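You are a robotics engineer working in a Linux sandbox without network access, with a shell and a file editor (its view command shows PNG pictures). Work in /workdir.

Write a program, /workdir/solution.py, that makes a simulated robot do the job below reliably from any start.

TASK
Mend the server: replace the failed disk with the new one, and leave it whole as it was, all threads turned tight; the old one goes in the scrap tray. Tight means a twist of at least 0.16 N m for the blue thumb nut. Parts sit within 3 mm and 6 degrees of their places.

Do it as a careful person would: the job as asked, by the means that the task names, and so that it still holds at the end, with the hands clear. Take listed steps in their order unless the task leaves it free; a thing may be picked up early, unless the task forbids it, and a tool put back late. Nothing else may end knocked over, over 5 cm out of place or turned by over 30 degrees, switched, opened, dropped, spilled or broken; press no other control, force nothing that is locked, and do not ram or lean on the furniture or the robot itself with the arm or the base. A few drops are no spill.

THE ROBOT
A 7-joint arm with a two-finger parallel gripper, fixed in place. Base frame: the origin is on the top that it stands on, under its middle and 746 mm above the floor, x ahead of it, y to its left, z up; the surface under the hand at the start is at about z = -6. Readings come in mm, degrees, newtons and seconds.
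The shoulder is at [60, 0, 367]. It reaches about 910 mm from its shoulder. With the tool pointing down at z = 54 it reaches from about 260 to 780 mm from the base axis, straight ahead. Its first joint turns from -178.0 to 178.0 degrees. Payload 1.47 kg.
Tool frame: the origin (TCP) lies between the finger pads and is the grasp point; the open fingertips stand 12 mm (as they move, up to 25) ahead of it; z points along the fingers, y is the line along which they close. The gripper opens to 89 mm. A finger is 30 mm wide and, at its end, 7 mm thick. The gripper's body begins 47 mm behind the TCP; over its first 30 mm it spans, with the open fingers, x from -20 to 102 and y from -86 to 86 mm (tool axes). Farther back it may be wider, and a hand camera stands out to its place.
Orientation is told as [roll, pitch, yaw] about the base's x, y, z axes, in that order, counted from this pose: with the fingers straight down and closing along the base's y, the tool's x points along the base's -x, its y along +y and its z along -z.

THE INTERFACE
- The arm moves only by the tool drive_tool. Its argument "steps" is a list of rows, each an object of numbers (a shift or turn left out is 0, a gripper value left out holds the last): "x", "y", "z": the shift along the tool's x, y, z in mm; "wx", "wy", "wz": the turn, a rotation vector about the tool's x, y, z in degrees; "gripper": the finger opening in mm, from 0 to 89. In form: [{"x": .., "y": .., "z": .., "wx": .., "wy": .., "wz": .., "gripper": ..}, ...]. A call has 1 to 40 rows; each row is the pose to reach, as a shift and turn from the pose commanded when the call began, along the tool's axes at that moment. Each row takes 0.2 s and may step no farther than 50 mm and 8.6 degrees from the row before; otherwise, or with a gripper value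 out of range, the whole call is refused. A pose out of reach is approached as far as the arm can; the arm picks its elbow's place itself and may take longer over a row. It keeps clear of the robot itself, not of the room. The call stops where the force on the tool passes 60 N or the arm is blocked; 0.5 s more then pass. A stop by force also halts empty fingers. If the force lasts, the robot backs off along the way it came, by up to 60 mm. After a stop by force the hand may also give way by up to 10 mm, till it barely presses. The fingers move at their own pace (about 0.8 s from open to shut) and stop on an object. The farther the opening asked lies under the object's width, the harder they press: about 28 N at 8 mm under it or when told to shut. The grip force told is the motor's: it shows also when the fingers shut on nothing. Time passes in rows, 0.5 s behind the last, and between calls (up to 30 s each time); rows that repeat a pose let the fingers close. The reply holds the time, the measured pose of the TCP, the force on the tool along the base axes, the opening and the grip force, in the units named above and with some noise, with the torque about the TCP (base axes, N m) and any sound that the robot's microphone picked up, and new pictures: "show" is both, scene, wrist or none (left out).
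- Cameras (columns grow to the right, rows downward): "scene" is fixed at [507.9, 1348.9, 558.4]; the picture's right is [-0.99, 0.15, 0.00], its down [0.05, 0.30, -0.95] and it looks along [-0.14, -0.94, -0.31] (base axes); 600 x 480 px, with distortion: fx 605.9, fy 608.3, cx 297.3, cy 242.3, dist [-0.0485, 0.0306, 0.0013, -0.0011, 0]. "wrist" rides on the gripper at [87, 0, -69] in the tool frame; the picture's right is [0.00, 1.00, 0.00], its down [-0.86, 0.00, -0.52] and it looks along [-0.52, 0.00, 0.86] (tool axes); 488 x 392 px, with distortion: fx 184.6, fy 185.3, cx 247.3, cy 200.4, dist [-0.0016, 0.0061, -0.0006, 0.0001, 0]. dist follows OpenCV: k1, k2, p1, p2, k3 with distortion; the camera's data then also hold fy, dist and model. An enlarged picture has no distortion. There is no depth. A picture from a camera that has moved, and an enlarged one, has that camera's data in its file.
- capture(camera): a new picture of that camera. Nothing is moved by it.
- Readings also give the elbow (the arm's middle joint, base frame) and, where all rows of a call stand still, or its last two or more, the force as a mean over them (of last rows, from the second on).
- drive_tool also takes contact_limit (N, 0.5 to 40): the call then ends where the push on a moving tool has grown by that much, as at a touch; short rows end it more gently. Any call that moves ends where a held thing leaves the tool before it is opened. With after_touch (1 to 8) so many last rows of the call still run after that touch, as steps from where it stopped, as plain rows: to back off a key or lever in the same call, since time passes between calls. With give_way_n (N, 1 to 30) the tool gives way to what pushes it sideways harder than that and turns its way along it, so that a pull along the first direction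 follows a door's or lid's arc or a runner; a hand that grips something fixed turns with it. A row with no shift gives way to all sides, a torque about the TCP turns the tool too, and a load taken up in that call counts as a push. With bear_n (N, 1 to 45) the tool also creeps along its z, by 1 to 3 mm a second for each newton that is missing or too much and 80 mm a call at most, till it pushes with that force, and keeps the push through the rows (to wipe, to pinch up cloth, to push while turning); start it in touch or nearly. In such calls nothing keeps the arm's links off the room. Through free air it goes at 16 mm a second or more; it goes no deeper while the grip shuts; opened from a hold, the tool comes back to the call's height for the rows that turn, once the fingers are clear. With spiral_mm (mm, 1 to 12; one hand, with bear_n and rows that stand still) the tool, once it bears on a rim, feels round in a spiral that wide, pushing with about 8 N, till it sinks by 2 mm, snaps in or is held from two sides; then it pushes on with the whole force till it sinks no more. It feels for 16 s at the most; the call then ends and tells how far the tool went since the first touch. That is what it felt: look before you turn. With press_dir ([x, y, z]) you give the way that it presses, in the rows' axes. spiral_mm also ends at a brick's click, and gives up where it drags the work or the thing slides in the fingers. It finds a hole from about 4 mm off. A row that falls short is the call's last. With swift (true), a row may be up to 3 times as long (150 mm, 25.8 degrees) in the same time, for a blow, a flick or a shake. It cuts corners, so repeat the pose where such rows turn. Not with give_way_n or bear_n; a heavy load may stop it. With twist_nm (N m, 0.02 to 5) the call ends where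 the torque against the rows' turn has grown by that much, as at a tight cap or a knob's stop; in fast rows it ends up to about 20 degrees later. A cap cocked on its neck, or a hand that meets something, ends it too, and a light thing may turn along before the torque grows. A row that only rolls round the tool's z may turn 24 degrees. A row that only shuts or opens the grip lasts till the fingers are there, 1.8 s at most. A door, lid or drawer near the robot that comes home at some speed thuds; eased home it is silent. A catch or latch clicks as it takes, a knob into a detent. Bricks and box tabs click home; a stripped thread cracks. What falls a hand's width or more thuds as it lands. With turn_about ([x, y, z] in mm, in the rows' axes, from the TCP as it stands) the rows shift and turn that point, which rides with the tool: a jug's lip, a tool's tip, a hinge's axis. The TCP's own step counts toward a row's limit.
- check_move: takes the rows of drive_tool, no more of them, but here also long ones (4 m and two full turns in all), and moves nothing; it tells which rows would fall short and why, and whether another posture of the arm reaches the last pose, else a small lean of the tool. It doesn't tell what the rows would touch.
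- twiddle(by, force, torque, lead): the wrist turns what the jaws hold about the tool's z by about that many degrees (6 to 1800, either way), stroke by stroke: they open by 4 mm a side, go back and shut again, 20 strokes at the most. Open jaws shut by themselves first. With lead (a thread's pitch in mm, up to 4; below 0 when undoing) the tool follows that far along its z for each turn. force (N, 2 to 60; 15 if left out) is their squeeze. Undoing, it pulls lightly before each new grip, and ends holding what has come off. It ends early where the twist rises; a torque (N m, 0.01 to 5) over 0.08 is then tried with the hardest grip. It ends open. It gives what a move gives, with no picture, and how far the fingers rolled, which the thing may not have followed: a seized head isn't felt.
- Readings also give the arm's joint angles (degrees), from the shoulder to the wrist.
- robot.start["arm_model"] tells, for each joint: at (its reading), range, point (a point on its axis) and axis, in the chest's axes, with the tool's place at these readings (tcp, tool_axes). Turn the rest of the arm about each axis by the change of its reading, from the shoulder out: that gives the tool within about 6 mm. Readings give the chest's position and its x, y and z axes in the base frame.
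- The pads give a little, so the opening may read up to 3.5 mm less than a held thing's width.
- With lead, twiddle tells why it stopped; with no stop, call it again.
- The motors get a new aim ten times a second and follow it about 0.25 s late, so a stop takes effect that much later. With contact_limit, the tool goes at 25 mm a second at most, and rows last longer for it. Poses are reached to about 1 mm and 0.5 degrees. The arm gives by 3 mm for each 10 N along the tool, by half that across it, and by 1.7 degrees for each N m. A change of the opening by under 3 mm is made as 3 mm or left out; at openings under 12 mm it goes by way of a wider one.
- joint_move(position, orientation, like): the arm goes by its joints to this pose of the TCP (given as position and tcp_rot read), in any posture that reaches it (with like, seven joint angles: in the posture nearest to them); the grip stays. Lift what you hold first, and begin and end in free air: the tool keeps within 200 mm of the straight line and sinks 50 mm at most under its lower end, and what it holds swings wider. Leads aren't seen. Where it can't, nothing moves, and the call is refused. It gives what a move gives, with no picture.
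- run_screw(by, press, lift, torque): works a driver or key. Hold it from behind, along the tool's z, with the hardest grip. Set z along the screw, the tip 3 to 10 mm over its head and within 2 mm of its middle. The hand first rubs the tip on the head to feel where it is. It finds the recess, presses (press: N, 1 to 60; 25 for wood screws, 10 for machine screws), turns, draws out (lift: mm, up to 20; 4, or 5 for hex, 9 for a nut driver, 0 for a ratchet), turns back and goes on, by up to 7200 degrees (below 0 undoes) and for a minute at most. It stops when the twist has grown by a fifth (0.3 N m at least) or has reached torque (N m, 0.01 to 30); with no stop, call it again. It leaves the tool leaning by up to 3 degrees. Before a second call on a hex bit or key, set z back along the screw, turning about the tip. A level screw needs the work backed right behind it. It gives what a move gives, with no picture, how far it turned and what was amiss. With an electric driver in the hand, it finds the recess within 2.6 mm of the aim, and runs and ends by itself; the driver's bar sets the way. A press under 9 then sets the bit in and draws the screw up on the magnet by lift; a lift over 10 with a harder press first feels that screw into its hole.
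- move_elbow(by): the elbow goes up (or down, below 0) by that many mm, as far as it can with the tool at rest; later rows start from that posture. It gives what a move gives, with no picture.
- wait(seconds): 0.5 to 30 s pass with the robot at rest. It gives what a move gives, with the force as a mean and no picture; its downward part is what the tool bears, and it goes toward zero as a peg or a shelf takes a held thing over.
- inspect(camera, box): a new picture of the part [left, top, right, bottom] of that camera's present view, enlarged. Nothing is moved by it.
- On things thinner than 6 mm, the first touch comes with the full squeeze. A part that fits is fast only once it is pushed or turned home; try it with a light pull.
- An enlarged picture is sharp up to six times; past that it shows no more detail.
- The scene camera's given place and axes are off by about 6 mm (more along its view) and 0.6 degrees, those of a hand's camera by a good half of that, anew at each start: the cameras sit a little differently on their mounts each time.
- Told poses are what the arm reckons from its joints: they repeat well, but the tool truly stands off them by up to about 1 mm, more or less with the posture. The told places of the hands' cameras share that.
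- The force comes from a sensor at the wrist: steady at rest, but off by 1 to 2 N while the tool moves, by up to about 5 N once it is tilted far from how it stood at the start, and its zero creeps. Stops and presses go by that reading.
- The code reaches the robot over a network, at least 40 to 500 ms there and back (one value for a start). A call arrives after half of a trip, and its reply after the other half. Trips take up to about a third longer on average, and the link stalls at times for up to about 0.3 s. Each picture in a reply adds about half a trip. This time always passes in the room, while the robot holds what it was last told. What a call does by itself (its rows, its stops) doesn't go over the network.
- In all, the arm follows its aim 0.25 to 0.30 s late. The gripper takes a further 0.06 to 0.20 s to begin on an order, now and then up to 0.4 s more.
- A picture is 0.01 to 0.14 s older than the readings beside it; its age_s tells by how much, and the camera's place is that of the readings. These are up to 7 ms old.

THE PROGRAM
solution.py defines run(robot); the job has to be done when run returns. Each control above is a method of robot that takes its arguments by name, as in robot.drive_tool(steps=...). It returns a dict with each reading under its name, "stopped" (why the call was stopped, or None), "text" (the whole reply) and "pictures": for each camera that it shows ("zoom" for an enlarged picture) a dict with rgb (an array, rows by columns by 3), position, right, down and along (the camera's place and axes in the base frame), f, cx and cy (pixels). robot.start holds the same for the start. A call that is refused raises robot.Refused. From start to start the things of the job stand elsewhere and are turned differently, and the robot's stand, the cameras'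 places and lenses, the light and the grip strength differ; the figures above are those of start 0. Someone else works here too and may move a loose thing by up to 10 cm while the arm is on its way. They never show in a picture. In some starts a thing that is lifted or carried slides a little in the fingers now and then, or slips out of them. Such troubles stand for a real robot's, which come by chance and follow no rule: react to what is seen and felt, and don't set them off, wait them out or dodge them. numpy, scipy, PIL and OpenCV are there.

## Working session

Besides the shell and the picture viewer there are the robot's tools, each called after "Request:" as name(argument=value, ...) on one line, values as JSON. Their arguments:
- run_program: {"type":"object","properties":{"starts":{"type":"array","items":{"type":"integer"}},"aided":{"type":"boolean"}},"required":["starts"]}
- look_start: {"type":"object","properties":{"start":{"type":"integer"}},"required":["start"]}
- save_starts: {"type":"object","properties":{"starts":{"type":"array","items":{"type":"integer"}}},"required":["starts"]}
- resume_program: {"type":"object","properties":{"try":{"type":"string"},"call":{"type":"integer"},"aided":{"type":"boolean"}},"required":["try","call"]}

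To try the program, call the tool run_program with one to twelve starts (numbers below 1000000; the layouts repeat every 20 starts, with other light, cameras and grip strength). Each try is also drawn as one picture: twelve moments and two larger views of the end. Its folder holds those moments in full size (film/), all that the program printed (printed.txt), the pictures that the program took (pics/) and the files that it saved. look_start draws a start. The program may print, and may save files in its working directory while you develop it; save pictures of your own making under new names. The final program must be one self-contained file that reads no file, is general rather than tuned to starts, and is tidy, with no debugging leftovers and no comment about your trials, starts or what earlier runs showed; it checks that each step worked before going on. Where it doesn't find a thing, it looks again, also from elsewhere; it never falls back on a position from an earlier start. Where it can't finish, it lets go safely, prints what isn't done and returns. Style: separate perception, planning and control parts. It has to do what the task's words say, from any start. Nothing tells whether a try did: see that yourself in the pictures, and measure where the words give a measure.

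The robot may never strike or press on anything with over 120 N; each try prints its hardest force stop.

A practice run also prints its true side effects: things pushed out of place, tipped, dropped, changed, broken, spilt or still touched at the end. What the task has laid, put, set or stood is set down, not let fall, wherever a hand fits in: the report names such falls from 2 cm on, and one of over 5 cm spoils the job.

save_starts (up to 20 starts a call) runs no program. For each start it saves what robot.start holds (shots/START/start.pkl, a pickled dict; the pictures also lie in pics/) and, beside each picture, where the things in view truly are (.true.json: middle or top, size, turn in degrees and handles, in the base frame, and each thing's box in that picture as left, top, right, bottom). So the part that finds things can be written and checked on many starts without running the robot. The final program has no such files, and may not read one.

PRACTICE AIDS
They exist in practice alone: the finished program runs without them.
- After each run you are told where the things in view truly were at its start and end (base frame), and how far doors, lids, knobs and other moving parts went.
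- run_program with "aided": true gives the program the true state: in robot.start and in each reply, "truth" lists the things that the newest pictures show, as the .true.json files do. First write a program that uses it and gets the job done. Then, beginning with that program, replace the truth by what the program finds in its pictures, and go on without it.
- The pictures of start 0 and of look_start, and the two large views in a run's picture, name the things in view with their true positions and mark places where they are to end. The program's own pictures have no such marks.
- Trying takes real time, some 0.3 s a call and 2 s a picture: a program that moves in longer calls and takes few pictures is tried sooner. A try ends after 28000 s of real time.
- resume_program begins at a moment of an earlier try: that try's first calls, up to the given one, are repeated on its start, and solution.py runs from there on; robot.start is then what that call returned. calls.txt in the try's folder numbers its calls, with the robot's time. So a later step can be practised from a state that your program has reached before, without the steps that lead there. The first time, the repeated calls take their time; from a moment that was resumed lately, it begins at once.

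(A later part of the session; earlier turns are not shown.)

```bash
cd /workdir; cat src/30_planning*
```

```text
# ======================================================================================
# Planning: poses of things in, poses of the tool out
# ======================================================================================

DOWNWARD = pose(rx=180)                      # turns an upright frame into a tool's, and back
SHOULDER = (60.0, 0.0, 367.0)
WRIST_BEHIND, WRIST_ASIDE = 247, 76          # from the TCP to the middle of the wrist
STAND_OFF = 50                               # how far from a grip the hand's approach begins
WRIST_EASY, WRIST_LIMIT = 130, 165           # how far the camera turns from facing away from the base
NO_SHIFT = np.zeros((1, 3))

# Points of the bench along the mat's near side, in the mat's frame, whose y leads away from the robot.
APRON = np.array([(x, y, -MAT_HEIGHT) for x in range(-320, 321, 10) for y in range(-355, -144, 10)], float)

# The tool's pose in a part's frame, the width held and the opening that clears it.  A part is
# worked with in a plain grip; the others serve to free it or to turn it upright.
Grip = namedtuple('Grip', 'tool width opening plain')

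# The ways in which a part can rest, with the number of quarter turns that right it.
ATTITUDES = ((pose(), 0), (pose(ry=90), 1), (pose(ry=-90), 1), (pose(rx=180), 2), (pose(rx=90), 2), (pose(rx=-90), 2))


class Thing:
    """Something on the bench, and where it was last seen.  A part of the server also has grips,
    a seat in the server's frame, the height over it at which it meets its guides, and the
    hardest pull (N) that it may take to get it out."""

    def __init__(self, name, shape, grips=(), seat=None, entry=0.0, pull=10):
        self.name, self.shape, self.grips = name, shape, grips
        self.seat, self.entry, self.pull = seat, entry, pull
        self.place, self.failed_grips = None, []
        self.mounted, self.lost = seat is not None, False

    def middle(self):
        return carry(self.place, self.shape.middle())

    def failures(self, grip):
        return sum(grip is other for other in self.failed_grips)


def grips_at(side, tip, width, opening, turns=(0, 180), tilts=range(-60, 61, 15), plain=()):
    """Grips across a frame's y, from the side that its z points to and tilted either way.  The
    fingers reach down to `tip` over the frame.  Untilted, those turned by `plain` are plain."""
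    grips = []
    for turn, tilt in product(turns, tilts):
        corner = FINGER_WIDTH / 2 * np.sin(np.radians(tilt))
        tool = side @ pose(rz=turn) @ pose(-corner, 0, tip + abs(corner), ry=tilt) @ pose(z=fingertip(width))
        grips.append(Grip(tool @ DOWNWARD, width, opening, tilt == 0 and turn in plain))
    return grips


def nut_grips():
    turns, under = range(0, 360, 30), pose(z=NUT_HEIGHT, rx=180)
    grips = grips_at(pose(), 2.5, 24.5, 33, turns, plain=turns) + grips_at(under, 1, 24.5, 33, turns, (-30, 0, 30))
    for face, turn in product((pose(), under), turns):
        grips += grips_at(face @ pose(rz=turn) @ pose(-8), 0.8, 24.5, 33, [0], [-60])
    return grips


def hood_grips():
    grips = grips_at(pose(), 66, 14, 32, plain=(0, 180))
    for side in (-1, 1):
        grips += grips_at(pose(y=side * 42, rx=180), -24, 2, 22) + grips_at(pose(z=32, rx=side * 90), 20, 64, 76)
    return grips


def fan_grips():
    grips = grips_at(pose(), 2, 48, 60, plain=(0, 180)) + grips_at(pose(z=14, rx=180), 2, 48, 60)
    for side in (-1, 1):
        grips += grips_at(pose(side * 61), 2, 24, 34) + grips_at(pose(side * 61, z=14, rx=180), 2, 24, 34)
        grips += grips_at(pose(z=7, rx=side * 90), 0, 14, 28)
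    return grips


def bar_grips():
    grips = grips_at(pose(), 1.8, 24, 36, plain=(0, 180)) + grips_at(pose(z=10, rx=180), 1.2, 24, 36)
    for side in (-1, 1):
        grips += grips_at(pose(side * 55), 1.8, 24, 34) + grips_at(pose(side * 55, z=10, rx=180), 1.2, 24, 34)
        grips += grips_at(pose(z=5, rx=side * 90), -10, 10, 24)
    return grips


def disk_grips(plain=(0, 180)):
    grips = grips_at(pose(), 89, 70, 80, plain=plain)
    for side in (-1, 1):
        grips += grips_at(pose(y=side * 22, rz=90), 88, 7, 22)
        for z in (30, 60, 90):
            grips += grips_at(pose(z=z, ry=side * 90), -2.7, 70, 79)
    return grips


def polar(point):
    """A point's distance and direction from the arm's first axis, and its height."""
    way = np.subtract(point, SHOULDER)
    return np.array([np.hypot(*way[:2]), bearing(way), point[2]])


def from_polar(distance, direction, z):
    return carry(pose(*SHOULDER[:2], rz=direction), (distance, 0, z))


def azimuth(place):
    """The heading that leads straight away from the base at a place: easiest for the wrist."""
    return polar(place[:3, 3])[1]


def tool_over(place, height, camera):
    """The tool pointing down a thing's z axis, with its camera side toward a heading."""
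    return place @ pose(z=height, rz=camera - heading(place)) @ DOWNWARD


def outward(place):
    """The heading along a thing's x axis that leads away from the base."""
    return azimuth(place) + wrap(heading(place) - azimuth(place), 180)


def lookout(point, height, camera):
    """The tool tilted so that the hand camera looks straight down, near a point."""
    return tool_over(pose(*point), height, camera) @ pose(ry=30)


def leeway(tool, shifts=NO_SHIFT):
    """How far the wrist is from being too near the base or out of reach, for each shift of a tool pose."""
    x, y, z = carry(inverse(tool), SHOULDER - shifts).T
    aside = (carry(tool, (0, 0, -WRIST_BEHIND)) + shifts - SHOULDER)[:, :2]
    stretch = np.hypot(np.hypot(x, y) - WRIST_ASIDE, z + WRIST_BEHIND)
    return np.minimum(np.linalg.norm(aside, axis=1) - 250, 630 - stretch)


def within_reach(point, mat, nearest, farthest):
    """A point, moved as far as needed to lie in a ring round the base and not behind the mat."""
    for _ in range(4):
        distance, direction, z = polar(carry(mat, carry(inverse(mat), point).clip((-330, -500, -99), (330, 130, 999))))
        point = from_polar(np.clip(distance, nearest, farthest), direction, z)
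    return point


def stations(point, z, mat):
    """Tool poses at a height from which the hand camera sees a point from three sides."""
    for x, y in ((70, 70), (-150, 50), (-20, -150)):
        at = pose(*within_reach(carry(pose(*point[:2], z, rz=polar(point)[1]), (x, y, 0)), mat, 330, 610))
        ahead, _, up = carry(inverse(at @ pose(rz=azimuth(at))), point)
        yield tool_over(at, 0, azimuth(at)) @ pose(ry=20 + np.degrees(np.arctan2(ahead - 70, 80 - up)))


def at_rest(shape, attitude):
    """The pose of a shape that rests in an attitude, around the origin."""
    low, high = extent(*shape.bounds(), attitude)
    return pose(*-(low + high)[:2] / 2, -low[2]) @ attitude


def scatter(shape, last, point, radius, level, tumbles):
    """A great many poses near a point that a shape may have come to from its last one: at rest on
    the level, and if it tumbles, also propped up in any way."""
    random, count = np.random.default_rng(0), 10000 + 150 * radius
    flat = pose(*point[:2], level) @ poses(random.uniform(-1, 1, (count, 6)) * (radius, radius, 0, 0, 0, 180))
    if not tumbles:
        return flat
    groups = [flat @ at_rest(shape, attitude) for attitude, _ in ATTITUDES]
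    for spread in (8, 30, 50, 120):
        shifts = random.uniform(point - radius, point + radius, (count, 3))
        shifts[:, 2] = random.uniform(*np.maximum(point[2] + (-radius, min(radius, 60)), level), count)
        turns = random.normal(0, (spread, spread, spread / 2), (count, 3))
        groups.append(poses(np.c_[shifts, turns]) @ pose(*-carry(last, shape.middle())) @ last)
    return np.concatenate(groups)


def stroke_ends(stud, server):
    """The widest two camera headings between which the wrist can roll over a stud, such that
    the fingers open clear of the hood's handle at both."""
    away = bearing(stud[:2, 3])
    free = [camera for camera in away + np.arange(-WRIST_EASY, WRIST_EASY + 1)
            if abs(wrap(camera - heading(server), 180)) < 52]
    return free[0], free[-1]


def lying_disk(middle):
    """The four ways in which a disk can lie flat along a frame's x axis, around its origin."""
    return [middle @ pose(rz=way) @ pose(-DISK_HEIGHT / 2, 0, 4, ry=90) @ pose(rz=face)
            for way, face in product((0, 180), repeat=2)]


def extent(low, high, frame):
    """The upright box around a box that is given in a frame."""
    corners = carry(frame, list(product(*zip(low, high))))
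    return corners.min(0), corners.max(0)


def backdrop(mat):
    """Shape and pose of the space behind the mat, where the leaflet leans back toward the wall."""
    return block_shape((0, 100, 660, 200, 0, 400)), mat @ pose(y=168, rx=-25)


def boxes_of(bodies):
    """Middles, and half edges as columns, of the solids of (shape, pose) pairs."""
    solids = [(place, low, high) for shape, place in bodies for low, high, _ in shape.solids]
    return (np.array([carry(place, (low + high) / 2) for place, low, high in solids]),
            np.array([place[:3, :3] * (high - low) / 2 for place, low, high in solids]))


def undersides(bodies):
    """How far down each solid of the bodies reaches."""
    middles, halves = boxes_of(bodies)
    return middles[:, 2] - abs(halves[:, 2]).sum(1)


def clearance(bodies, obstacles, shifts=NO_SHIFT):
    """The least gap between bodies and obstacles, both (shape, pose) pairs, for each shift of the
    bodies.  Two boxes are as far apart as along the axis that separates them best."""
    middles, halves = boxes_of(bodies)
    own = unit(halves.transpose(0, 2, 1))
    room = np.full(len(shifts), 99.0)
    for middle, half in zip(*boxes_of(obstacles)):
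        other = np.broadcast_to(unit(half.T), own.shape)
        axes = np.hstack([own, other, unit(np.cross(own[:, :, None], other[:, None]).reshape(-1, 9, 3))])
        apart = abs(axes @ (shifts.T + (middles - middle)[..., None]))
        gaps = apart - (abs(axes @ halves) + abs(axes @ half)).sum(2, keepdims=True)
        room = np.minimum(room, gaps.max(1).min(0))
    return room


def approach(grip, place):
    """The hand in a grip on a part at a place, and on its way there, as (shape, pose) pairs."""
    return [(hand_shape(grip.opening), place @ grip.tool @ pose(z=-back)) for back in (0, STAND_OFF)]


def clears_bench(grip, place, level):
    """Whether the hand comes from above and stays over a level; the fingertips may just touch."""
    heights = undersides(approach(grip, place)[:1]) - level
    return lean(place @ grip.tool @ DOWNWARD) < 72 and heights.min() > -4 and np.delete(heights, (0, 2)).min() > 8


def best_attitude(part, grip):
    """The most nearly upright pose that a grip can set a part down in, and the turns still left."""
    for attitude, turns_left in ATTITUDES:
        place = at_rest(part.shape, attitude)
        if clears_bench(grip, place, 0):
            return place, turns_left
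    return None, None


def grip_choices(part, place, level, away, obstacles=()):
    """The grips that there is room for on a part at a place, those first that get it on best.
    `away` is the camera heading that is easiest for the wrist."""
    ranked = []
    for grip in part.grips:
        tool, hands = place @ grip.tool, approach(grip, place)
        swing = abs(wrap(heading(tool) - away))
        if swing > WRIST_LIMIT or not clears_bench(grip, place, level):
            continue
        rest, turns_left = best_attitude(part, grip)
        room = clearance(hands, obstacles)[0]
        if rest is not None and room > 1.5 and clearance(hands[:1], [(part.shape, place)])[0] > 0.5:
            tilt = max(lean(tool @ DOWNWARD), lean(rest @ grip.tool @ DOWNWARD))
            lever = np.linalg.norm(carry(grip.tool, (0, 0, fingertip(grip.width))) - part.shape.middle())
            effort = 1000 * turns_left + 300 * (not grip.plain) + 1500 * (swing > WRIST_EASY)
            ranked.append((effort + tilt + lever + swing / 4 - 8 * min(room, 10), grip))
    return [grip for _, grip in sorted(ranked, key=lambda entry: entry[0])]


def parking_poses(part, grip, away):
    """The ways to set a held part down at the origin, each with the grip that takes it up again;
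    those first that are easiest for the wrist."""
    options = []
    for turn in range(0, 360, 45):
        place = pose(rz=away + turn) @ best_attitude(part, grip)[0]
        for later in grip_choices(part, place, 0, away)[:1]:
            swings = [wrap(heading(place @ each.tool) - away) for each in (grip, later)]
            if max(np.abs(swings)) < 100:
                options.append((np.hypot(*swings) + 300 * (not later.plain), place, later))
    return [option[1:] for option in sorted(options, key=lambda option: option[0])]


def parking_place(part, grip, away, mat, obstacles):
    """A place near the server, on the mat or else beside it, where a held part can be set down and
    taken up again clear of the obstacles."""
    areas = mat_shape().bounds(), (APRON.min(0), APRON.max(0))
    for (place, later), (low, high) in product(parking_poses(part, grip, away), areas):
        hands = approach(grip, place) + approach(later, place)
        bodies = hands + [(part.shape.hull(), place)]
        corners = np.array([extent(*solid[:2], pose(rz=-heading(mat)) @ where)
                            for shape, where in bodies for solid in shape.solids])
        footprint = corners[corners[:, 0, 2] < 10].reshape(-1, 3)
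        grid = np.array(list(product(np.arange(low[0], high[0], 8), np.arange(low[1], high[1], 8), high[2:])))
        inside = np.minimum(high - grid - footprint.max(0), grid + footprint.min(0) - low)[:, :2].min(1)
        spots = carry(mat, grid)
        limits = [leeway(tool, spots) for _, tool in hands]
        room = np.min(limits + [clearance(bodies, obstacles, spots), inside + 10], axis=0)
        best = np.argmax(30 * np.minimum(room, 22) - np.linalg.norm(grid, axis=1))
        if room[best] >= 16:
            return pose(*spots[best]) @ place
    raise Trouble(f'there is no room to set the {part.name} down')


def presses(part, level, turns, obstacles):
    """Ways to put the shut fingertips on a part, in the base frame; upright and central ones first."""
    points = part.shape.middle() + np.vstack([NO_SHIFT, np.eye(3), -np.eye(3)]) * np.ptp(part.shape.bounds(), axis=0) / 3
    free = [press for point in carry(part.place, points) for press in grips_at(pose(*point), 0, 0, 0, turns)
            if abs(wrap(heading(press.tool) - azimuth(part.place))) < WRIST_EASY
            and clears_bench(press, pose(), level) and clearance(approach(press, pose()), obstacles)[0] > 3]
    return sorted(free, key=lambda press: round(lean(press.tool @ DOWNWARD)))


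def drags(part, level, mat, obstacles):
    """Ways to slide a part under the fingertips to where there is room to grip it: the tool's pose
    on the part, and the shift.  Short ones come first, those over the mat's rim last."""
    def effort(shift):
        corners = carry(inverse(mat) @ pose(*shift) @ part.place, list(product(*zip(*part.shape.bounds()))))
        return np.linalg.norm(shift) + 40 * (abs(corners) > mat_shape().bounds()[1] - 4)[:, :2].any(1).sum()

    turns = heading(mat) + np.arange(0, 360, 45)
    ways_on = presses(part, level, turns, obstacles)
    shifts = [carry(pose(rz=turn), (length, 0, 0)) for length, turn in product(range(15, 121, 15), turns)]
    for shift in sorted(shifts, key=effort):
        way = np.linspace(0, shift, 9)
        room = clearance([(part.shape.hull(), part.place)], obstacles, way)
        if room.min() > min(room[0], 3) - 6 \
                and grip_choices(part, pose(*shift) @ part.place, level, azimuth(part.place), obstacles):
            for press in ways_on:
                if clearance(approach(press, pose()), obstacles, way).min() > 3:
                    yield press.tool, shift + 3 * unit(shift)
                    break


def tipping_path(tray, hold, side, last_tilt):
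    """Tool poses that stand the held disk's foot on the tray's floor and then lay it back, so
    that it swivels between the pads.  `hold` is its pose in the tool's frame; the hand ends at
    the tray's end toward the camera (side 1) or at the other (-1)."""
    along = upright(tray) @ pose(rz=90)
    frame = along @ pose(rz=outward(along) - heading(along))
    swivel = np.array([0, 0, 9.0])
    foot = hold[:3, 3] - swivel
    length, askew = np.hypot(foot[0], foot[2]), np.degrees(np.arctan2(foot[0], foot[2]))
    angles = np.arange(28, 76.1, 1.5)
    path = []
    for angle, tilt in zip(angles, np.linspace(angles[0] + side * askew, last_tilt, len(angles))):
        sine, cosine = np.sin(np.radians(angle)), np.cos(np.radians(angle))
        at = (side * (length * sine - DISK_HEIGHT / 2), 0, 4 + 3.5 * sine + length * cosine)
        path.append(frame @ pose(*at, ry=side * tilt) @ DOWNWARD @ pose(*-swivel))
    return path


def glide(start, end, spin, step, sweeping):
    """Poses from one tool pose to another, turning by `spin` about the vertical on the way.  They
    lie evenly on the straight line, or else sweep round the base, with a soft start and end."""
    first, last = (polar(tool[:3, 3]) if sweeping else tool[:3, 3] for tool in (start, end))
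    length = np.linalg.norm((last - first) * (1, np.radians(max(first[0], last[0])) if sweeping else 1, 1))
    tilt = offset(start, pose(rz=-spin) @ end)[3:]
    count = max(length / step, (abs(spin) + np.linalg.norm(tilt)) / max(8, step / 6), 1e-6)
    count = int(np.ceil(count + (1.5 if sweeping and count > 0.2 else 0)))
    pace = np.minimum(np.arange(1, count + 1), np.arange(count, 0, -1)).clip(None, 2.5 if sweeping else 1)
    path = []
    for share in np.cumsum(pace) / pace.sum():
        between, point = pose(rz=share * spin) @ start @ pose(0, 0, 0, *share * tilt), first + share * (last - first)
        between[:3, 3] = from_polar(*point) if sweeping else point
        path.append(between)
    return path
```

```bash
cd /workdir; cat src/40_control*; sed -n 1,330p src/50_job.py
```

```text
# ======================================================================================
# Control: the arm, the cameras and the job
# ======================================================================================

class Arm:
    """Moves of the tool, each checked against the readings."""

    def __init__(self, robot):
        self.robot = robot
        self.sounds = []
        self.note(robot.start)
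        self.aim = self.tool                 # the commanded pose, which rows are counted from

    def note(self, reply):
        self.reply = reply
        self.tool = pose(*reply['position'])
        self.tool[:3, :3] = Rotation.from_euler('xyz', reply['tcp_rot'], degrees=True).as_matrix() * (-1, 1, -1)
        self.opening = reply['grip_width']
        if reply.get('heard'):
            self.sounds.append(str(reply['heard']))

    def push(self):
        """The force against the fingers' direction."""
        return -np.dot(self.reply['force'], self.tool[:3, 2])

    def twist(self):
        """The torque against tightening."""
        return -np.dot(self.reply['torque'], self.tool[:3, 2])

    def rows(self, path):
        return [dict(zip(('x', 'y', 'z', 'wx', 'wy', 'wz'), offset(self.aim, tool).tolist())) for tool in path]

    def send(self, rows, **limits):
        """Run rows.  True if they ended at the touch or twist that was asked for."""
        self.note(self.robot.drive_tool(steps=rows, **limits))
        self.aim = self.aim @ pose(*(rows[-1].get(key, 0) for key in ('x', 'y', 'z', 'wx', 'wy', 'wz')))
        stopped, miss = self.reply['stopped'], abs(offset(self.aim, self.tool))
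        if stopped or 'bear_n' in limits:
            self.aim = self.tool
            if stopped and 'asked' not in stopped.split(';')[0]:
                raise Trouble(stopped.split(';')[0])
        elif miss[:3].max() > 5 + 0.5 * np.linalg.norm(self.reply['force']) or miss[3:].max() > 5:
            self.aim = self.tool
            raise Trouble('the arm fell short of its aim')
        return bool(stopped)

    def follow(self, path, opening=None, **limits):
        """Go through poses, a row for each."""
        while path:
            turned = np.cumsum([np.linalg.norm(offset(a, b)[3:]) for a, b in zip([self.aim] + path, path[:40])])
            count = max(1, int((turned < 172).sum()))
            rows = self.rows(path[:count])
            if opening is not None:
                rows[0]['gripper'] = opening
            if self.send(rows, **limits):
                return True
            path = path[count:]
        return False

    def route(self, stops, step, sweeping=True):
        """Poses by way of these stops, along which the wrist never turns through its limit."""
        path, start, wrist = [], self.aim, -self.reply['joint angles'][6]
        wrist += wrap(heading(start) - azimuth(start) - wrist)
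        for end in stops:
            swing = wrap(azimuth(end) - azimuth(start))
            spin = wrap(heading(end) - heading(start))
            if abs(spin) > 5:
                spin = wrap(wrist + spin - swing) - wrist + swing
            path += glide(start, end, spin, step, sweeping)
            start, wrist = end, wrist + spin - swing
        return path

    def move(self, *stops, step=40, opening=None):
        self.follow(self.route(stops, step), opening)

    def feel(self, target, limit, step=5):
        """Go straight toward a pose.  True if a touch of this many newtons ended the move."""
        return self.follow(self.route([target], step, sweeping=False), contact_limit=limit)

    def slide(self, shift, force):
        """Go along a shift while bearing down."""
        path = self.route([pose(*shift) @ self.aim], 4, sweeping=False)
        self.follow([self.aim] * 4 + path, bear_n=force, press_dir=(-self.aim[2, :3]).tolist(), contact_limit=20)

    def trim(self, within=0.5):
        """Take out what the tool still misses of its aim."""
        target = self.aim
        for _ in range(3):
            miss = offset(self.tool, target)
            if np.hypot(*miss[:2]) < within and abs(miss[2]) < 2 * within and abs(miss[3:]).max() < within:
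                break
            self.follow([self.aim @ pose(*0.7 * miss)])
            self.aim = target

    def wiggle(self, radius, force):
        """Bear down and circle a little, which helps a part over a lip."""
        shares = np.linspace(0, 1, 21)[1:]
        circle = radius * np.sin(np.pi * shares) * np.exp(6j * np.pi * shares)
        rows = [{'x': point.real, 'y': point.imag, 'wz': 0.5 * np.sin(10 * np.pi * share)}
                for point, share in zip(circle, shares)]
        self.note(self.robot.drive_tool(steps=rows, bear_n=force))
        self.aim = self.tool

    def twisted(self):
        """Whether the elbow has drifted far to one side."""
        joints = self.reply['joint angles']
        return abs(joints[2]) > 30 or abs(joints[4]) > 25

    def untwist(self):
        """Bring the elbow back over the line from the shoulder to the hand."""
        away = azimuth(self.tool)
        like = [away, 0, 0, 110, 0, 70, wrap(away - heading(self.tool))]
        self.note(self.robot.joint_move(position=self.reply['position'], orientation=self.reply['tcp_rot'],
                                        like=[float(angle) for angle in like]))
        self.aim = self.tool

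    def reaches(self, *stops):
        return 'every row is in reach' in self.robot.check_move(steps=self.rows(self.route(stops, 200)))['text']

    def open(self, opening):
        self.send([{'gripper': opening}])

    def shut(self, width):
        """Grip something of this width."""
        self.send([{'gripper': width - 12 if width >= 24 else 0}])
        self.check_width(width)

    def holds(self, width):
        return abs(self.opening - width + 0.5) <= 3.5

    def check_width(self, width):
        if not self.holds(width):
            raise Trouble(f'the fingers are {self.opening:.0f} mm apart, not {width:.0f}')

    @staticmethod
    def roll_rows(angle, step, sink=0.0, depth=0.0):
        """Rows that roll the tool about its z (clockwise from above) while it sinks from a depth."""
        count = int(np.ceil(abs(angle) / step))
        return [{'wz': angle * k / count, 'z': depth + sink * k / count} for k in range(1, count + 1)]


class Cameras:
    """Undistorted pictures, enlarged to what matters."""

    def __init__(self, robot, arm):
        self.robot, self.arm = robot, arm
        self.wide = View(robot.start['pictures']['wrist'])
        self.on_tool = inverse(arm.tool) @ self.wide.told
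        self.mount = np.eye(4)

    def enlarge(self, camera, box):
        return self.robot.inspect(camera=camera, box=[int(edge) for edge in box])['pictures']['zoom']

    def scene(self):
        height, width = self.robot.start['pictures']['scene']['rgb'].shape[:2]
        return View(self.enlarge('scene', (0, 0, width - 1, height - 1)))

    def wrist(self, points=None, screens=()):
        """The hand camera's view of these points, or its whole view."""
        size = np.array(self.wide.rgb.shape[1::-1]) - 1.0
        low, high = 0 * size, size
        if points is not None:
            self.wide.camera = self.arm.tool @ self.on_tool @ self.mount
            pixels = self.wide.project(points).clip(0, size)
            low, high = pixels.min(0), pixels.max(0)
        span = size * max(((high - low) / size).max(), 1 / 6)
        corner = ((low + high - span) / 2).clip(0, size - span)
        view = View(self.enlarge('wrist', np.r_[corner, corner + span]), self.mount, screens)
        view.screens.append((hand_shape(self.arm.opening, whole=False), self.tool_of(view)))
        return view

    def tool_of(self, view):
        return view.told @ inverse(self.on_tool)


PITCH, THREAD_TURNS = 1.0, 6.0
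SNUG, TIGHT = 0.18, 0.26                     # N m: where a nut has met the hood, and tight with a margin
SERVER_HEIGHT, HEADROOM = 165.0, 23.0


class Job:
    """The steps of the repair.  Each looks before it acts and checks what it did."""

    def __init__(self, robot):
        self.robot = robot
        self.arm = Arm(robot)
        self.cameras = Cameras(robot, self.arm)
        self.server = Thing('server', case_shape())
        self.mat = Thing('mat', mat_shape())
        self.tray = Thing('scrap tray', tray_shape())
        self.stand = Thing('stand of the new disk', stand_shape())
        self.nuts = [Thing(f'{which} thumb nut', nut_shape(), nut_grips(), pose(x, 0, NUT_SEAT), entry=12, pull=6)
                     for which, x in zip(('first', 'second'), STUDS)]
        self.hood = Thing('hood', hood_shape(), hood_grips(), pose(z=HOOD_SEAT), entry=14)
        self.fan = Thing('fan deck', fan_shape(), fan_grips(), pose(z=FAN_SEAT), entry=28)
        self.bar = Thing('clamp bar', bar_shape(), bar_grips(), pose(z=BAR_SEAT), entry=38)
        self.old = Thing('failed disk', failed_disk_shape(), disk_grips(), entry=70, pull=40)
        self.new = Thing('new disk', disk_shape('deep green', (0, 1, 0)), disk_grips(), entry=70, pull=40)
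        self.good = [Thing('good disk', disk_shape('grey'), seat=pose(x, 0, DISK_SEAT)) for x in SLOTS]
        self.covers, self.disks = [self.hood, self.fan, self.bar], [self.old, self.new]
        self.fixtures = []                   # (shape, pose) of whatever else stands on the bench
        self.no_parking = []                 # (shape, pose) of spaces to set nothing down in
        self.held, self.hold = None, None    # the part in the hand, and its pose in the tool's frame
        self.in_work = self.grip = self.origin = None        # the part last taken, how, and where from

    # ---- What is where ----

    def parts(self):
        return self.covers + self.disks + self.nuts + self.good

    def things(self):
        """All things whose place is known."""
        everything = [self.server, self.tray, self.stand] + self.parts()
        return [thing for thing in everything if thing.place is not None and not thing.lost]

    def level(self):
        """The height of the mat's top."""
        known = [thing.place[2, 3] for thing in (self.mat, self.server) if thing.place is not None]
        return known[0] if known else 0.0

    def ground(self, point):
        """The height of the mat, or of the bench beside it, under a point."""
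        beside = abs(carry(inverse(self.mat.place), point)) > self.mat.shape.bounds()[1]
        return self.level() - MAT_HEIGHT * beside[:2].any()

    def seat_of(self, part):
        return self.server.place @ part.seat

    def over_server(self, part):
        return part in self.parts() and (abs(carry(inverse(self.server.place), part.middle())[:2]) < (85, 55)).all()

    def is_seated(self, part):
        """Whether a part is in its seat, or a nut on its thread."""
        if part.seat is None:
            return False
        miss = inverse(self.seat_of(part)) @ part.place
        rise, turn = (PITCH * THREAD_TURNS, 0) if part in self.nuts else (0, wrap(heading(miss), 180))
        return np.hypot(*miss[:2, 3]) < 2.5 and -2.5 < miss[2, 3] < rise + 2.5 and max(lean(miss), abs(turn)) < 4

    def note(self, thing, place):
        """A thing is here; the server's mounted parts have gone along with it."""
        if not thing.shape.period and abs(lean(place) - 90) < 80:      # of a round thing, keep y level
            place = place @ pose(rz=bearing(place[2]))
        thing.place, thing.lost = place, False
        for part in self.parts() if thing is self.server else ():
            if part.mounted:
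                part.place = place @ part.seat

    def looks_of(self, thing):
        """The shape that a thing is known by, and where on it that sits: the closed server by its hood."""
        closed = thing is self.server and self.hood.mounted
        return (self.hood.shape, self.hood.seat) if closed else (thing.shape, np.eye(4))

    def view_of(self, shape, places, margin):
        """A picture of the space around a shape's edges, at these places."""
        if self.held:
            self.held.place = self.arm.tool @ self.hold
        points = np.vstack([carry(place, shape.edges[:, :3]) + (x, y, 0)
                            for place, x, y in product(places, (-margin, margin), (-margin, margin))])
        screens = [(thing.shape, thing.place) for thing in self.things()]
        if not shape.period:                 # keep a nut from being taken for its twin
            screens += [(nut.shape, nut.place @ np.diag([1.7, 1.7, 1.7, 1])) for nut in self.nuts if not nut.lost]
        return self.cameras.wrist(points, screens)

    def sight(self, thing, guesses=None, slack=None, radius=8, turn=6):
        """Look for a thing near its place or near guesses, from where the hand is.  True if found."""
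        shape, shift = self.looks_of(thing)
        guesses = [guess @ shift for guess in guesses or [thing.place]]
        slack = slack or (RESTING if lean(guesses[0]) < 1 else TUMBLED)
        fit = locate_among(self.view_of(shape, guesses, max(radius, 8)), shape, guesses, slack, radius, turn)
        if fit.support >= FOUND:
            self.note(thing, fit.pose @ inverse(shift))
        return fit.support >= FOUND

    def sight_mounted(self, part):
        """Look for a part in its seat, or for a nut along its stud."""
        seat = self.seat_of(part)
        if part in self.nuts:
            return self.sight(part, [seat @ pose(z=rise) for rise in (0, 2, 4, 6)], ON_STUD, radius=0)
        return self.sight(part, [seat])

    def look_down_on(self, thing):
        """Bring the hand over a thing."""
        top = extent(*thing.shape.bounds(), thing.place)[1][2]
        point = within_reach(thing.middle(), self.mat.place, 285, 670)
        tool = tool_over(pose(*point[:2]), top + 85, heading(self.server.place))
        self.travel(self.overhead(tool), thing.grips[0].opening if thing.grips and not self.held else None)

    def find(self, thing):
        """Go over a thing and measure its place; look further if it has been moved."""
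        if thing.mounted:
            self.find(self.server)
            if thing is self.hood or self.sight_mounted(thing):
                return
        for _ in range(3):
            if not thing.lost:
                self.look_down_on(thing)
                if self.sight(thing):
                    return
            self.hunt(thing)
            if lean(thing.place) > 1:
                return
        raise Trouble(f'the {thing.name} cannot be made out')

    def haunts(self, thing):
        """Where a lost thing may be, likeliest first: points, and how far around them."""
        shape, shift = self.looks_of(thing)
        last, top = carry(thing.place @ shift, shape.middle()), carry(self.server.place, (0, 0, NUT_SEAT))
        if thing in self.parts() and np.hypot(*(last - top)[:2]) < 130 and last[2] > top[2] - 100:
            yield top, 60
        below = np.r_[last[:2], self.level() + shift[2, 3] + 20]
        yield below, 220
        for turn in range(0, 360, 90):
            yield below + carry(pose(rz=heading(self.server.place) + turn), (300, 0, 0)), 220

    def look_round(self, thing, point, radius, last):
        """The best fit of a thing near a point, to pictures from three sides."""
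        shape, shift = self.looks_of(thing)
        middle, views = shape.middle(), []
        for tool in stations(point, self.ceiling(DOWNWARD) + 10, self.mat.place):
            self.goes_well(self.travel, tool, None if self.held else 89)
            views.append(self.view_of(shape, [pose(*point, rz=turn) @ pose(*-middle) for turn in (0, 90)], radius + 20))
        places = scatter(shape, last, point, radius, self.level() + shift[2, 3], tumbles=thing in self.parts())
        return locate_anywhere(views, shape, last, places)

    def hunt(self, thing):
        """Search for a thing that is not where it was: in its seat, near by, and then all round."""
        shape, shift = self.looks_of(thing)
        thing.lost, thing.mounted = True, False
        if thing.seat is not None and self.over_server(thing):
            self.look_down_on(self.server)
            if self.sight_mounted(thing) and self.is_seated(thing):
                thing.mounted = True
                return
            thing.lost = True
        for point, radius in self.haunts(thing):
            fit = self.look_round(thing, point, radius, thing.place @ shift)
            if fit.support >= LIKELY:
                fit = self.look_round(thing, carry(fit.pose, shape.middle()), 20, fit.pose)
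                if fit.support >= CONFIRMED:
                    self.note(thing, (upright(fit.pose) if lean(fit.pose) < 2 else fit.pose) @ inverse(shift))
                    thing.mounted = self.is_seated(thing)
                    return self.straighten()
        raise Trouble(f'the {thing.name} is not to be seen')

    # ---- Getting to know the bench ----

    def vantage_points(self):
        """Where to look for the server: where the scene camera suggests, then all round."""
        for guess in spot_server(self.cameras.scene())[:2]:
            yield guess[:3, 3]
        for turn in (0, 25, -25):
            yield from_polar(400, polar(self.robot.start['position'])[1] + turn, 0)

    def find_server(self):
        """Find the closed server, and learn from its hood how the hand camera sits."""
        for point in self.vantage_points():
            self.travel(lookout(point, 340, polar(point)[1]), opening=89)
            for guess in spot_server(self.cameras.wrist())[:2]:
                fit = locate_hood(self.view_of(self.hood.shape, [guess @ self.hood.seat], 25), guess)
                if fit.support >= FOUND:
                    return self.calibrate_on(fit.pose)
        raise Trouble('the server is not to be seen')

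    def calibrate_on(self, hood):
        views, places = [], []
        away = azimuth(hood)
        for camera, tilt, height in ((away - 95, 20, 185), (away - 5, 0, 160), (away + 85, 0, 160),
                                     (outward(hood), 30, 230)):
            self.travel(tool_over(upright(hood), height, camera) @ pose(ry=tilt))
            views.append(self.view_of(self.hood.shape, [hood], 18))
            fit = locate_hood(views[-1], upright(hood) @ inverse(self.hood.seat))
            if fit.support < FOUND:
                raise Trouble('the hood was lost from sight')
            places.append(fit.pose)
        mount, hood, left = calibrate(views, self.hood.shape, places)
        if left > 0.3:
            raise Trouble('the views of the hood disagree')
        self.cameras.mount = mount
        top = carry(hood, (0, 0, NUT_SEAT - HOOD_SEAT))
        self.note(self.server, pose(*top, rz=outward(hood)) @ pose(z=-NUT_SEAT))

    def survey(self):
        """Find the mat, the scrap tray and the new disk."""
        server = self.server.place
        for turn in (0, 60, -60):
            self.travel(lookout(carry(server, (-70, 0, 0)), 314, heading(server) + turn), opening=89)
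            view = self.view_of(self.mat.shape, [server], 120)
            for thing, radius, turning in ((self.mat, 120, 6), (self.tray, 360, 40), (self.new, 300, 6)):
                if thing.place is None:
                    fit = locate(view, thing.shape, server, RESTING, radius, turning)
                    if fit.support >= 0.5:
                        thing.place = pose(*fit.pose[:2, 3], server[2, 3], rz=heading(fit.pose))
            if all(thing.place is not None for thing in (self.mat, self.tray, self.new)):
                mat = self.mat.place = self.mat.place @ pose(rz=180 * (inverse(self.mat.place)[1, 3] > 0))
                litter = [(x, y, 10, 10, 0, 100) for x, y, _ in APRON[clutter(view, carry(mat, APRON))]]
                self.fixtures = [backdrop(mat), (block_shape(*litter), mat)]
                self.stand.place = self.new.place
                return
        raise Trouble('the mat, the scrap tray or the new disk is not to be seen')

    # ---- Handling ----

    def ceiling(self, tool):
        """The TCP's height at which the hand, turned like this, and its load pass over everything."""
        bodies = [(hand_shape(36), tool)] + ([(self.held.shape, tool @ self.hold)] if self.held else [])
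        tops = [extent(*thing.shape.bounds(), thing.place)[1][2] for thing in self.things() if thing is not self.held]
        unseen = self.level() + SERVER_HEIGHT + DISK_HEIGHT * any(part.lost for part in self.parts())
        return max(tops + [unseen]) + HEADROOM + tool[2, 3] - undersides(bodies).min()

    def overhead(self, tool):
        """A tool pose, raised into free air."""
        return raised(tool, max(self.ceiling(tool) - tool[2, 3], 0))

    def travel(self, target, opening=None):
        """Go to a pose by way of free air, and feel the way down to it."""
        arm, here = self.arm, self.arm.aim
        height = max(map(self.ceiling, [here] + arm.route([target], 100)))
        if np.hypot(*(target - here)[:2, 3]) < 10 and np.linalg.norm(offset(here, target)[3:]) < 10:
            height = min(height, here[2, 3])
        elif here[2, 3] < height - 3:
            arm.move(raised(here, height - here[2, 3]), step=30)
        descent = height - target[2, 3] if height > target[2, 3] + 3 else 0
        above = raised(target, descent)
        if abs(offset(arm.aim, above)).max() > 1 or abs((opening or arm.opening) - arm.opening) > 3:
            arm.move(above, step=30 if self.held else 45, opening=opening)
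        if descent and arm.feel(target, 8):
            raise Trouble('something is in the way of the hand')

    def straighten(self):
        """Give the arm its natural posture again, in free air and with an empty hand."""
        if self.arm.twisted() and not self.held:
            place = self.arm.aim if self.server.place is None else self.server.place
            height = max(self.ceiling(DOWNWARD) + 70, self.arm.aim[2, 3])
            self.travel(tool_over(pose(*place[:2, 3]), height, azimuth(place)))
            self.arm.untwist()

    def obstacles(self, *without):
        return [(thing.shape, thing.place) for thing in self.things() if thing not in without] + self.fixtures

    def gets_to(self, *tools):
        """Whether the arm can come down to some tool poses, and rise from them with a load."""
        near = tools[0] @ pose(z=-STAND_OFF)
        return self.arm.reaches(self.overhead(near), near, *tools, raised(self.overhead(tools[-1]), 70))

    def choose_grip(self, part, without=()):
        """The best grip that there is room for on a part, or would be without some others; those
        that have failed come last."""
        middle, obstacles = part.middle(), [] if part.mounted else self.obstacles(part, *without)
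        grips = grip_choices(part, part.place, self.ground(middle), polar(middle)[1], obstacles)
        for grip in sorted(grips, key=lambda grip: part.failures(grip) + (leeway(part.place @ grip.tool)[0] < 0)):
            if (grip.plain or not part.mounted) and self.gets_to(part.place @ grip.tool):
                return grip
        return None

    def choose_drag(self, part, without=()):
        """The same for a way to drag a part that lies on the bench."""
        ways = drags(part, self.ground(part.middle()), self.mat.place, self.obstacles(part, *without))
        for tool, shift in () if self.over_server(part) else ways:
            if self.gets_to(tool, pose(*shift) @ tool):
                return tool, shift
        return None

    def make_room(self, part):
        """Move aside the fewest loose parts that keep the hand from a part, or else drag it clear."""
        loose = [other for other in self.nuts + self.covers
                 if other is not part and not other.mounted and self.choose_grip(other)]
        around = block_shape((0, 0, 380, 260, 0, 200)), pose(*part.middle()[:2], rz=heading(self.mat.place))
        for choose, count in product((self.choose_grip, self.choose_drag), range(len(loose) + 1)):
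            for others in combinations(loose, count):
                way = choose(part, others)
                if way:
                    for other in others:
                        self.pick_up(other)
                        self.park(around)
                    return None if others else self.drag(part, *way)
        raise Trouble(f'there is no way to grip the {part.name}')

    def drag(self, part, tool, shift):
        """Slide a part under the shut fingertips."""
        self.travel(tool @ pose(z=-STAND_OFF), opening=1)
        if not self.arm.feel(tool, 3, step=2):
            raise Trouble(f'the fingers did not meet the {part.name}')
        self.arm.slide(shift, 5)
        self.arm.feel(self.arm.aim @ pose(z=-STAND_OFF), 15)
        part.place = pose(*shift) @ part.place

    def stays(self, part, within):
        """Look again whether a part is still where it was just seen, and keep the grip aimed at it."""
        middle, tool = part.middle(), part.place @ self.grip.tool
        if not self.sight(part):
            return False
        self.grip = min(part.grips, key=lambda grip: abs(offset(tool, part.place @ grip.tool)).sum())
        return np.linalg.norm(part.middle() - middle) < within

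    def reach_for(self, part, camera=None):
        """Put the open fingers round a part, after a last look from close by.  A nut can be
        gripped with the camera toward a given heading."""
        arm = self.arm
        for _ in range(6):
            self.find(part)
            if camera is None:
                grip = self.choose_grip(part)
            else:
                part.place = part.place @ pose(rz=camera - heading(part.place))
```

```bash
cd /workdir; sed -n 331,740p src/50_job.py
```

```text
                grip = next(grip for grip in part.grips if grip.plain)
            if not grip:
                self.make_room(part)
                continue
            self.grip = grip
            self.travel(part.place @ self.grip.tool @ pose(z=-STAND_OFF), self.grip.opening)
            if not self.stays(part, 6):
                continue
            if not arm.feel(part.place @ self.grip.tool @ pose(z=-STAND_OFF / 2), 6):
                arm.trim()
                if not self.stays(part, 2):
                    continue
                tool = part.place @ self.grip.tool
                if not arm.feel(tool, 5, step=3) or offset(arm.tool, tool)[2] < 2:
                    return
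            part.failed_grips.append(self.grip)
            raise Trouble(f'the fingers met something on their way to the {part.name}')
        raise Trouble(f'the {part.name} does not stay in its place')

    def grasp(self, part):
        """Shut the fingers on a part and lift it."""
        self.arm.shut(self.grip.width)
        self.held, self.hold = part, inverse(self.arm.tool) @ part.place
        self.in_work, self.origin = part, part.place
        self.lift()
        part.failed_grips.clear()

    def lift(self):
        """Draw the held part straight up, out of whatever guides it."""
        part, arm = self.held, self.arm
        part.place = arm.tool @ self.hold
        clear = self.level() + (STUD_TOP + 12 if self.over_server(part) else 40)
        rise = max(clear - undersides([(part.shape, part.place)]).min(), 20)
        start, mounted, part.mounted = arm.aim, part.mounted, False
        if arm.feel(raised(start, 10), part.pull, step=2.5) or arm.feel(raised(start, rise), 10):
            arm.move(start, step=5)
            self.let_go()
            part.mounted = mounted
            part.failed_grips.append(self.grip)
            raise Trouble(f'the {part.name} is stuck')
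        self.check_hold()

    def check_hold(self):
        """See that the part is still in the hand, and how it sits there now."""
        part = self.held
        self.arm.check_width(self.grip.width)
        view = self.view_of(part.shape, [self.arm.tool @ self.hold], 9)
        tool = self.cameras.tool_of(view)
        fit = locate_held(view, part.shape, tool @ self.hold, tool)
        if fit.support < 0.55:
            raise Trouble(f'the {part.name} cannot be made out in the hand')
        part.place, self.hold = fit.pose, inverse(tool) @ fit.pose

    def pick_up(self, part):
        """Take a part in a plain grip.  One that allows none is first set down in a better way."""
        for _ in range(5):
            if self.held is not part:
                self.reach_for(part)
                self.grasp(part)
            if self.grip.plain:
                return
            self.park()
        raise Trouble(f'the {part.name} cannot be turned upright')

    def tool_for(self, place):
        """The tool's pose that brings the held part to a place."""
        return place @ inverse(self.hold)

    def height_over(self, place):
        """How far the held part is over a place."""
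        return (self.arm.tool @ self.hold - place)[2, 3]

    def let_go(self):
        """Open the fingers and draw them back, clear of the part."""
        arm, part, self.held = self.arm, self.held, None
        part.place = arm.tool @ self.hold
        arm.open(self.grip.opening)
        arm.feel(arm.aim @ pose(z=-STAND_OFF / 2), 8)
        arm.move(raised(arm.aim @ pose(z=-STAND_OFF / 2), 10))

    def free_spot(self, *spared):
        others = [(thing.shape.hull(), thing.place) for thing in self.things() if thing is not self.held]
        obstacles = [*others, *self.fixtures, *self.no_parking, *spared]
        return parking_place(self.held, self.grip, heading(self.server.place), self.mat.place, obstacles)

    def park(self, *spared):
        """Set the held part down on a free spot, as nearly upright as its grip allows."""
        arm, part, spot = self.arm, self.held, self.free_spot(*spared)
        self.travel(self.overhead(self.tool_for(spot)))
        blocked = arm.feel(self.tool_for(raised(spot, 45)), 8)
        if not blocked:
            self.check_hold()
        if blocked or arm.feel(self.tool_for(raised(spot, 5)), 5):
            self.no_parking.append((part.shape.hull(), spot))
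            raise Trouble(f'something is in the way of the {part.name}')
        if not arm.feel(self.tool_for(raised(spot, -10)), 4, step=1.5):
            raise Trouble(f'the {part.name} did not meet the mat')
        self.let_go()
        part.place = spot
        if not self.sight(part):
            self.find(part)

    def put_away(self):
        """Set the held part down by touch alone: a disk where it came from, else on a free spot."""
        tool = self.tool_for(self.origin if self.held in self.disks else self.free_spot())
        self.travel(self.overhead(tool))
        self.arm.feel(raised(tool, -10), 4, step=3)
        self.let_go()

    def lower_into(self, seat, rest=0.0):
        """Lower the held part onto its studs or into its slot, till it rests this far over its seat."""
        part, arm = self.held, self.arm
        seat = seat @ pose(rz=-heading(self.grip.tool))
        clear = self.level() + STUD_TOP + 15 - seat[2, 3]
        self.travel(self.tool_for(seat @ pose(z=clear)))
        self.check_hold()
        arm.move(self.tool_for(seat @ pose(z=clear - 8)))
        for x, y in ((0, 0), (0, 0), (2, 0), (-2, 0), (0, 2), (0, -2)):
            if arm.feel(self.tool_for(seat @ pose(x, y, part.entry + 4)), 6):
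                raise Trouble(f'the {part.name} met something over its seat')
            arm.trim()
            if self.sink(seat @ pose(x, y), max(part.entry - 5, rest + 2), step=1.2) \
                    and self.sink(seat, rest + 6, step=3) and self.sink(seat, rest + 1.5, step=1.5, beyond=6):
                if self.height_over(seat) < rest - 3:
                    raise Trouble(f'the {part.name} did not meet its seat')
                return
            arm.feel(arm.aim @ pose(z=self.height_over(seat) - part.entry - 8), 8)
            self.check_hold()
        raise Trouble(f'the {part.name} does not go down to its seat')

    def sink(self, seat, height, step, beyond=0.0):
        """Lower the held part to a height over a seat, and wiggle it past what catches it.  True
        if it got there.  It may go on beyond that height until it touches."""
        for _ in range(3):
            target = self.tool_for(seat @ pose(z=height - beyond))
            if self.height_over(seat) < height or not self.arm.feel(target, 5, step):
                return True
            if self.height_over(seat) >= height:
                self.arm.wiggle(1.5, 4)
        return self.height_over(seat) < height

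    def check_seated(self, part):
        """See that a part sits in its place."""
        if part is not self.hood:
            self.find(self.server)
        part.mounted = self.sight_mounted(part) and self.is_seated(part)
        if not part.mounted:
            raise Trouble(f'the {part.name} does not sit in its place')

    def take_off(self, part):
        if self.held or part.lost or self.over_server(part):
            self.pick_up(part)
            self.park()

    def put_back(self, part):
        if not part.mounted:
            self.find(self.server)
            self.pick_up(part)
            self.lower_into(self.seat_of(part))
            self.let_go()
        self.check_seated(part)

    # ---- The thumb nuts ----

    def roll_back(self, nut, grip, angle):
        """Let go of a nut, roll back above the hood's handle, and come down to a new grip."""
        arm = self.arm
        rise = max(0.0, 38 - offset(self.seat_of(nut), arm.aim)[2])
        rows = [{'gripper': self.grip.opening}, {'z': -rise}] + arm.roll_rows(angle, 24, depth=-rise)
        x, y, z = offset(arm.aim, grip)[:3].tolist()
        arm.send(rows + [{'x': x, 'y': y, 'z': -rise, 'wz': angle}, {'x': x, 'y': y, 'z': z, 'wz': angle}])
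        arm.aim = grip
        arm.trim(0.7)

    def turns_undone(self, nut):
        return offset(self.seat_of(nut), nut.place)[2] / PITCH

    def undo(self, nut):
        """Take a nut off its stud and set it aside."""
        if nut.mounted:
            self.run_up(nut)
            self.grasp(nut)
        self.take_off(nut)

    def run_up(self, nut):
        """Turn a nut, stroke by stroke, until it follows a light pull."""
        arm = self.arm
        first, last = stroke_ends(self.seat_of(nut), self.server.place)
        stroke = (last - first) / 360
        self.reach_for(nut, first)
        turns = self.turns_undone(nut)
        seat = nut.place @ pose(z=-PITCH * turns)
        while turns < 2 * THREAD_TURNS:
            arm.send([{'gripper': self.grip.width - 12}] + arm.roll_rows(first - last, 24, -PITCH * stroke))
            arm.check_width(self.grip.width)
            turns += stroke
            nut.place = seat @ pose(z=PITCH * min(turns, THREAD_TURNS), rz=last - first)
            if turns > THREAD_TURNS + 0.2 and not arm.feel(arm.aim @ pose(z=-4), 3.5, step=0.5):
                nut.place = nut.place @ pose(z=4)
                return
            self.roll_back(nut, tool_over(nut.place, self.grip.tool[2, 3], first), last - first)
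        raise Trouble(f'the {nut.name} does not come off')

    def find_stud(self, nut):
        """The nut's seat, measured on its stud."""
        self.find(self.server)
        shape, seat = stud_shape(), self.seat_of(nut)
        foot = seat @ pose(z=-NUT_SEAT)
        self.travel(tool_over(seat, 70, outward(seat)) @ pose(-25))
        view = self.view_of(shape, [foot], 12)
        view.screens = []
        fit = locate(view, shape, foot, (2, 2, 0.05, 0.01, 0.01, 0.01), 3)
        if fit.support < 0.55:
            raise Trouble(f'the stud of the {nut.name} cannot be made out')
        return fit.pose @ pose(z=NUT_SEAT, rz=outward(seat) - heading(fit.pose))

    def screw_on(self, nut):
        if not nut.mounted:
            seat = self.find_stud(nut)
            self.pick_up(nut)
            self.lower_into(seat, rest=PITCH * THREAD_TURNS)
            self.let_go()
            self.check_seated(nut)
        tight = self.run_down(nut)
        self.arm.open(self.grip.opening)
        self.check_seated(nut)
        if self.turns_undone(nut) > 2:
            self.undo(nut)
            raise Trouble(f'the {nut.name} did not go down its thread')
        if not tight:
            raise Trouble(f'the {nut.name} does not get tight')

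    def run_down(self, nut):
        """Turn a nut down, stroke by stroke.  True once it is tight."""
        arm = self.arm
        first, last = stroke_ends(self.seat_of(nut), self.server.place)
        self.reach_for(nut, last)
        turns = self.turns_undone(nut)
        seat = nut.place @ pose(z=-PITCH * turns)
        snug = turns < 1
        while turns > -THREAD_TURNS / 2:
            if not snug:
                arm.shut(self.grip.width)
                snug = arm.send(arm.roll_rows(last - first, 12, PITCH * (last - first) / 360), twist_nm=SNUG)
            elif self.tighten(nut):
                return True
            else:
                snug = False
            turned = wrap(last - heading(arm.aim) - 120) + 120
            turns -= turned / 360
            self.roll_back(nut, tool_over(seat, self.grip.tool[2, 3] + PITCH * max(turns, 0), last), -turned)
        return False

    def tighten(self, nut):
        """Turn a snug nut on in small steps.  True once enough twist has been measured twice."""
        arm = self.arm
        idle = []
        for _ in range(3):
            arm.note(self.robot.wait(seconds=0.5))
            idle.append(arm.twist())
        arm.shut(self.grip.width)
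        enough = 0
        for _ in range(12):
            arm.send([{'wz': 3 if enough else 6}])
            enough += arm.twist() - np.mean(idle) >= TIGHT
            if enough == 2:
                return True
        return False

    # ---- The disks ----

    def find_failed_disk(self):
        self.find(self.server)
        slots = failed_slots(self.view_of(self.server.shape, [self.server.place], 5), self.server.place)
        if len(slots) != 1:
            raise Trouble(f'{len(slots)} disks are marked as failed')
        self.old.seat = self.new.seat = self.good.pop(SLOTS.index(slots[0])).seat
        self.old.mounted = True
        self.note(self.server, self.server.place)

    def is_scrapped(self):
        """Look whether the failed disk lies in the tray."""
        self.find(self.tray)
        return not (self.held or self.old.mounted) and self.sight(
            self.old, lying_disk(self.tray.place @ pose(z=3.5, rz=90)), LOOSE, 20, 20)

    def scrap(self):
        """Pull the failed disk and lay it flat in the tray."""
        arm = self.arm
        if self.is_scrapped():
            return
        if self.old.mounted:                 # the new disk will have to face the same way
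            self.reach_for(self.old)
            self.new.grips = disk_grips(plain=[round(heading(self.grip.tool)) % 360])
            self.grasp(self.old)
        self.pick_up(self.old)
        for last_tilt, side in product((8, 20, 30), (-1, 1) if np.hypot(*self.tray.place[:2, 3]) > 500 else (1, -1)):
            path = tipping_path(self.tray.place, self.hold, side, last_tilt)
            if arm.reaches(raised(path[0], 190), path[0], path[len(path) // 2], path[-1]):
                break
        else:
            raise Trouble('the scrap tray is out of reach')
        self.travel(raised(path[0], 120))
        self.check_hold()
        if not self.sight(self.tray):
            raise Trouble('the scrap tray has been moved')
        path = tipping_path(self.tray.place, self.hold, side, last_tilt)
        arm.move(raised(path[0], 60), step=20)
        if arm.feel(raised(path[0], 6), 5) or not arm.feel(raised(path[0], -10), 2.5, step=1.5):
            raise Trouble("the failed disk did not meet the tray's floor")
        if arm.follow(path[3:], contact_limit=18):
            raise Trouble('the failed disk does not lie back')
        self.held = self.in_work = None
        arm.open(76)
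        arm.feel(raised(arm.aim, 40), 6)
        self.old.place = lying_disk(self.tray.place @ pose(z=3.5, rz=90))[0]
        if not self.is_scrapped():
            print('The failed disk was laid in the tray, but cannot be made out there.')

    def fit_new_disk(self):
        arm = self.arm
        self.find(self.server)
        self.pick_up(self.new)
        arm.sounds.clear()
        seat = self.seat_of(self.new)
        self.lower_into(seat, rest=1.4)
        idle = arm.push()
        for _ in range(14):
            if arm.sounds or arm.push() - idle > 44:
                break
            arm.send([{'z': 1.5}])
        arm.move(arm.tool)
        if not arm.sounds and self.height_over(seat) > 1:
            raise Trouble('the new disk does not snap home')
        self.let_go()
        self.check_seated(self.new)

    # ---- The whole job ----

    def recover(self):
        """After a trouble, get the hand into free air and the part in work to where it is safe."""
        arm, part = self.arm, self.in_work
        arm.note(self.robot.wait(seconds=1))
        if self.held and not arm.holds(self.grip.width):
            self.held, place = None, arm.tool @ self.hold
            part.place, part.lost = self.origin, False
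            if self.over_server(part) or np.hypot(*(place - self.origin)[:2, 3]) > 10:
                part.place, part.lost = place, True
        if not self.held:
            arm.open(min(arm.opening + 8, 89))
            self.goes_well(arm.feel, arm.aim @ pose(z=-30), 10)
        elif not self.goes_well(self.lift) and self.held:
            self.put_away()
        if part and not part.mounted:
            self.retrieve(part)

    def retrieve(self, part):
        """Take up a part that has got away, and set it down upright; a disk stays in the hand."""
        if not self.held:
            self.find(part)
            part.mounted = self.is_seated(part)
        if not (part.mounted and part in self.nuts):
            self.pick_up(part)
            if part not in self.disks:
                self.park()

    def attempt(self, step, *arguments):
        """Do a step, and try again after a trouble.  True once it is done."""
        self.in_work = None
        for _ in range(5):
            self.goes_well(self.straighten)
            if self.goes_well(step, *arguments):
                return True
            any(self.goes_well(self.recover) for _ in range(2))
        return False

    def goes_well(self, step, *arguments):
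        try:
            step(*arguments)
        except (Trouble, self.robot.Refused) as trouble:
            print(f'Trouble: {trouble}.')
            return False
        return True

    def withdraw(self):
        """Set down what is still in the hand, and lift the hand clear."""
        if self.held:
            self.put_away()
        self.arm.move(raised(self.overhead(self.arm.aim), 50))

    def steps(self):
        return ([('find the server', self.find_server), ('look over the bench', self.survey)]
                + [(f'undo the {nut.name}', self.undo, nut) for nut in self.nuts]
                + [(f'take off the {part.name}', self.take_off, part) for part in self.covers]
                + [('find the failed disk', self.find_failed_disk), ('scrap the failed disk', self.scrap),
                   ('fit the new disk', self.fit_new_disk)]
                + [(f'put back the {part.name}', self.put_back, part) for part in self.covers[::-1]]
                + [(f'tighten the {nut.name}', self.screw_on, nut) for nut in self.nuts[::-1]]
                + [(f'check that the {self.nuts[1].name} is still tight', self.screw_on, self.nuts[1])])


def run(robot):
    job = Job(robot)
    steps = job.steps()
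    while steps and job.attempt(*steps[0][1:]):
        steps.pop(0)
    job.goes_well(job.withdraw)
    print('Not done: ' + '; '.join(step[0] for step in steps) + '.' if steps else 'The server is mended.')
```

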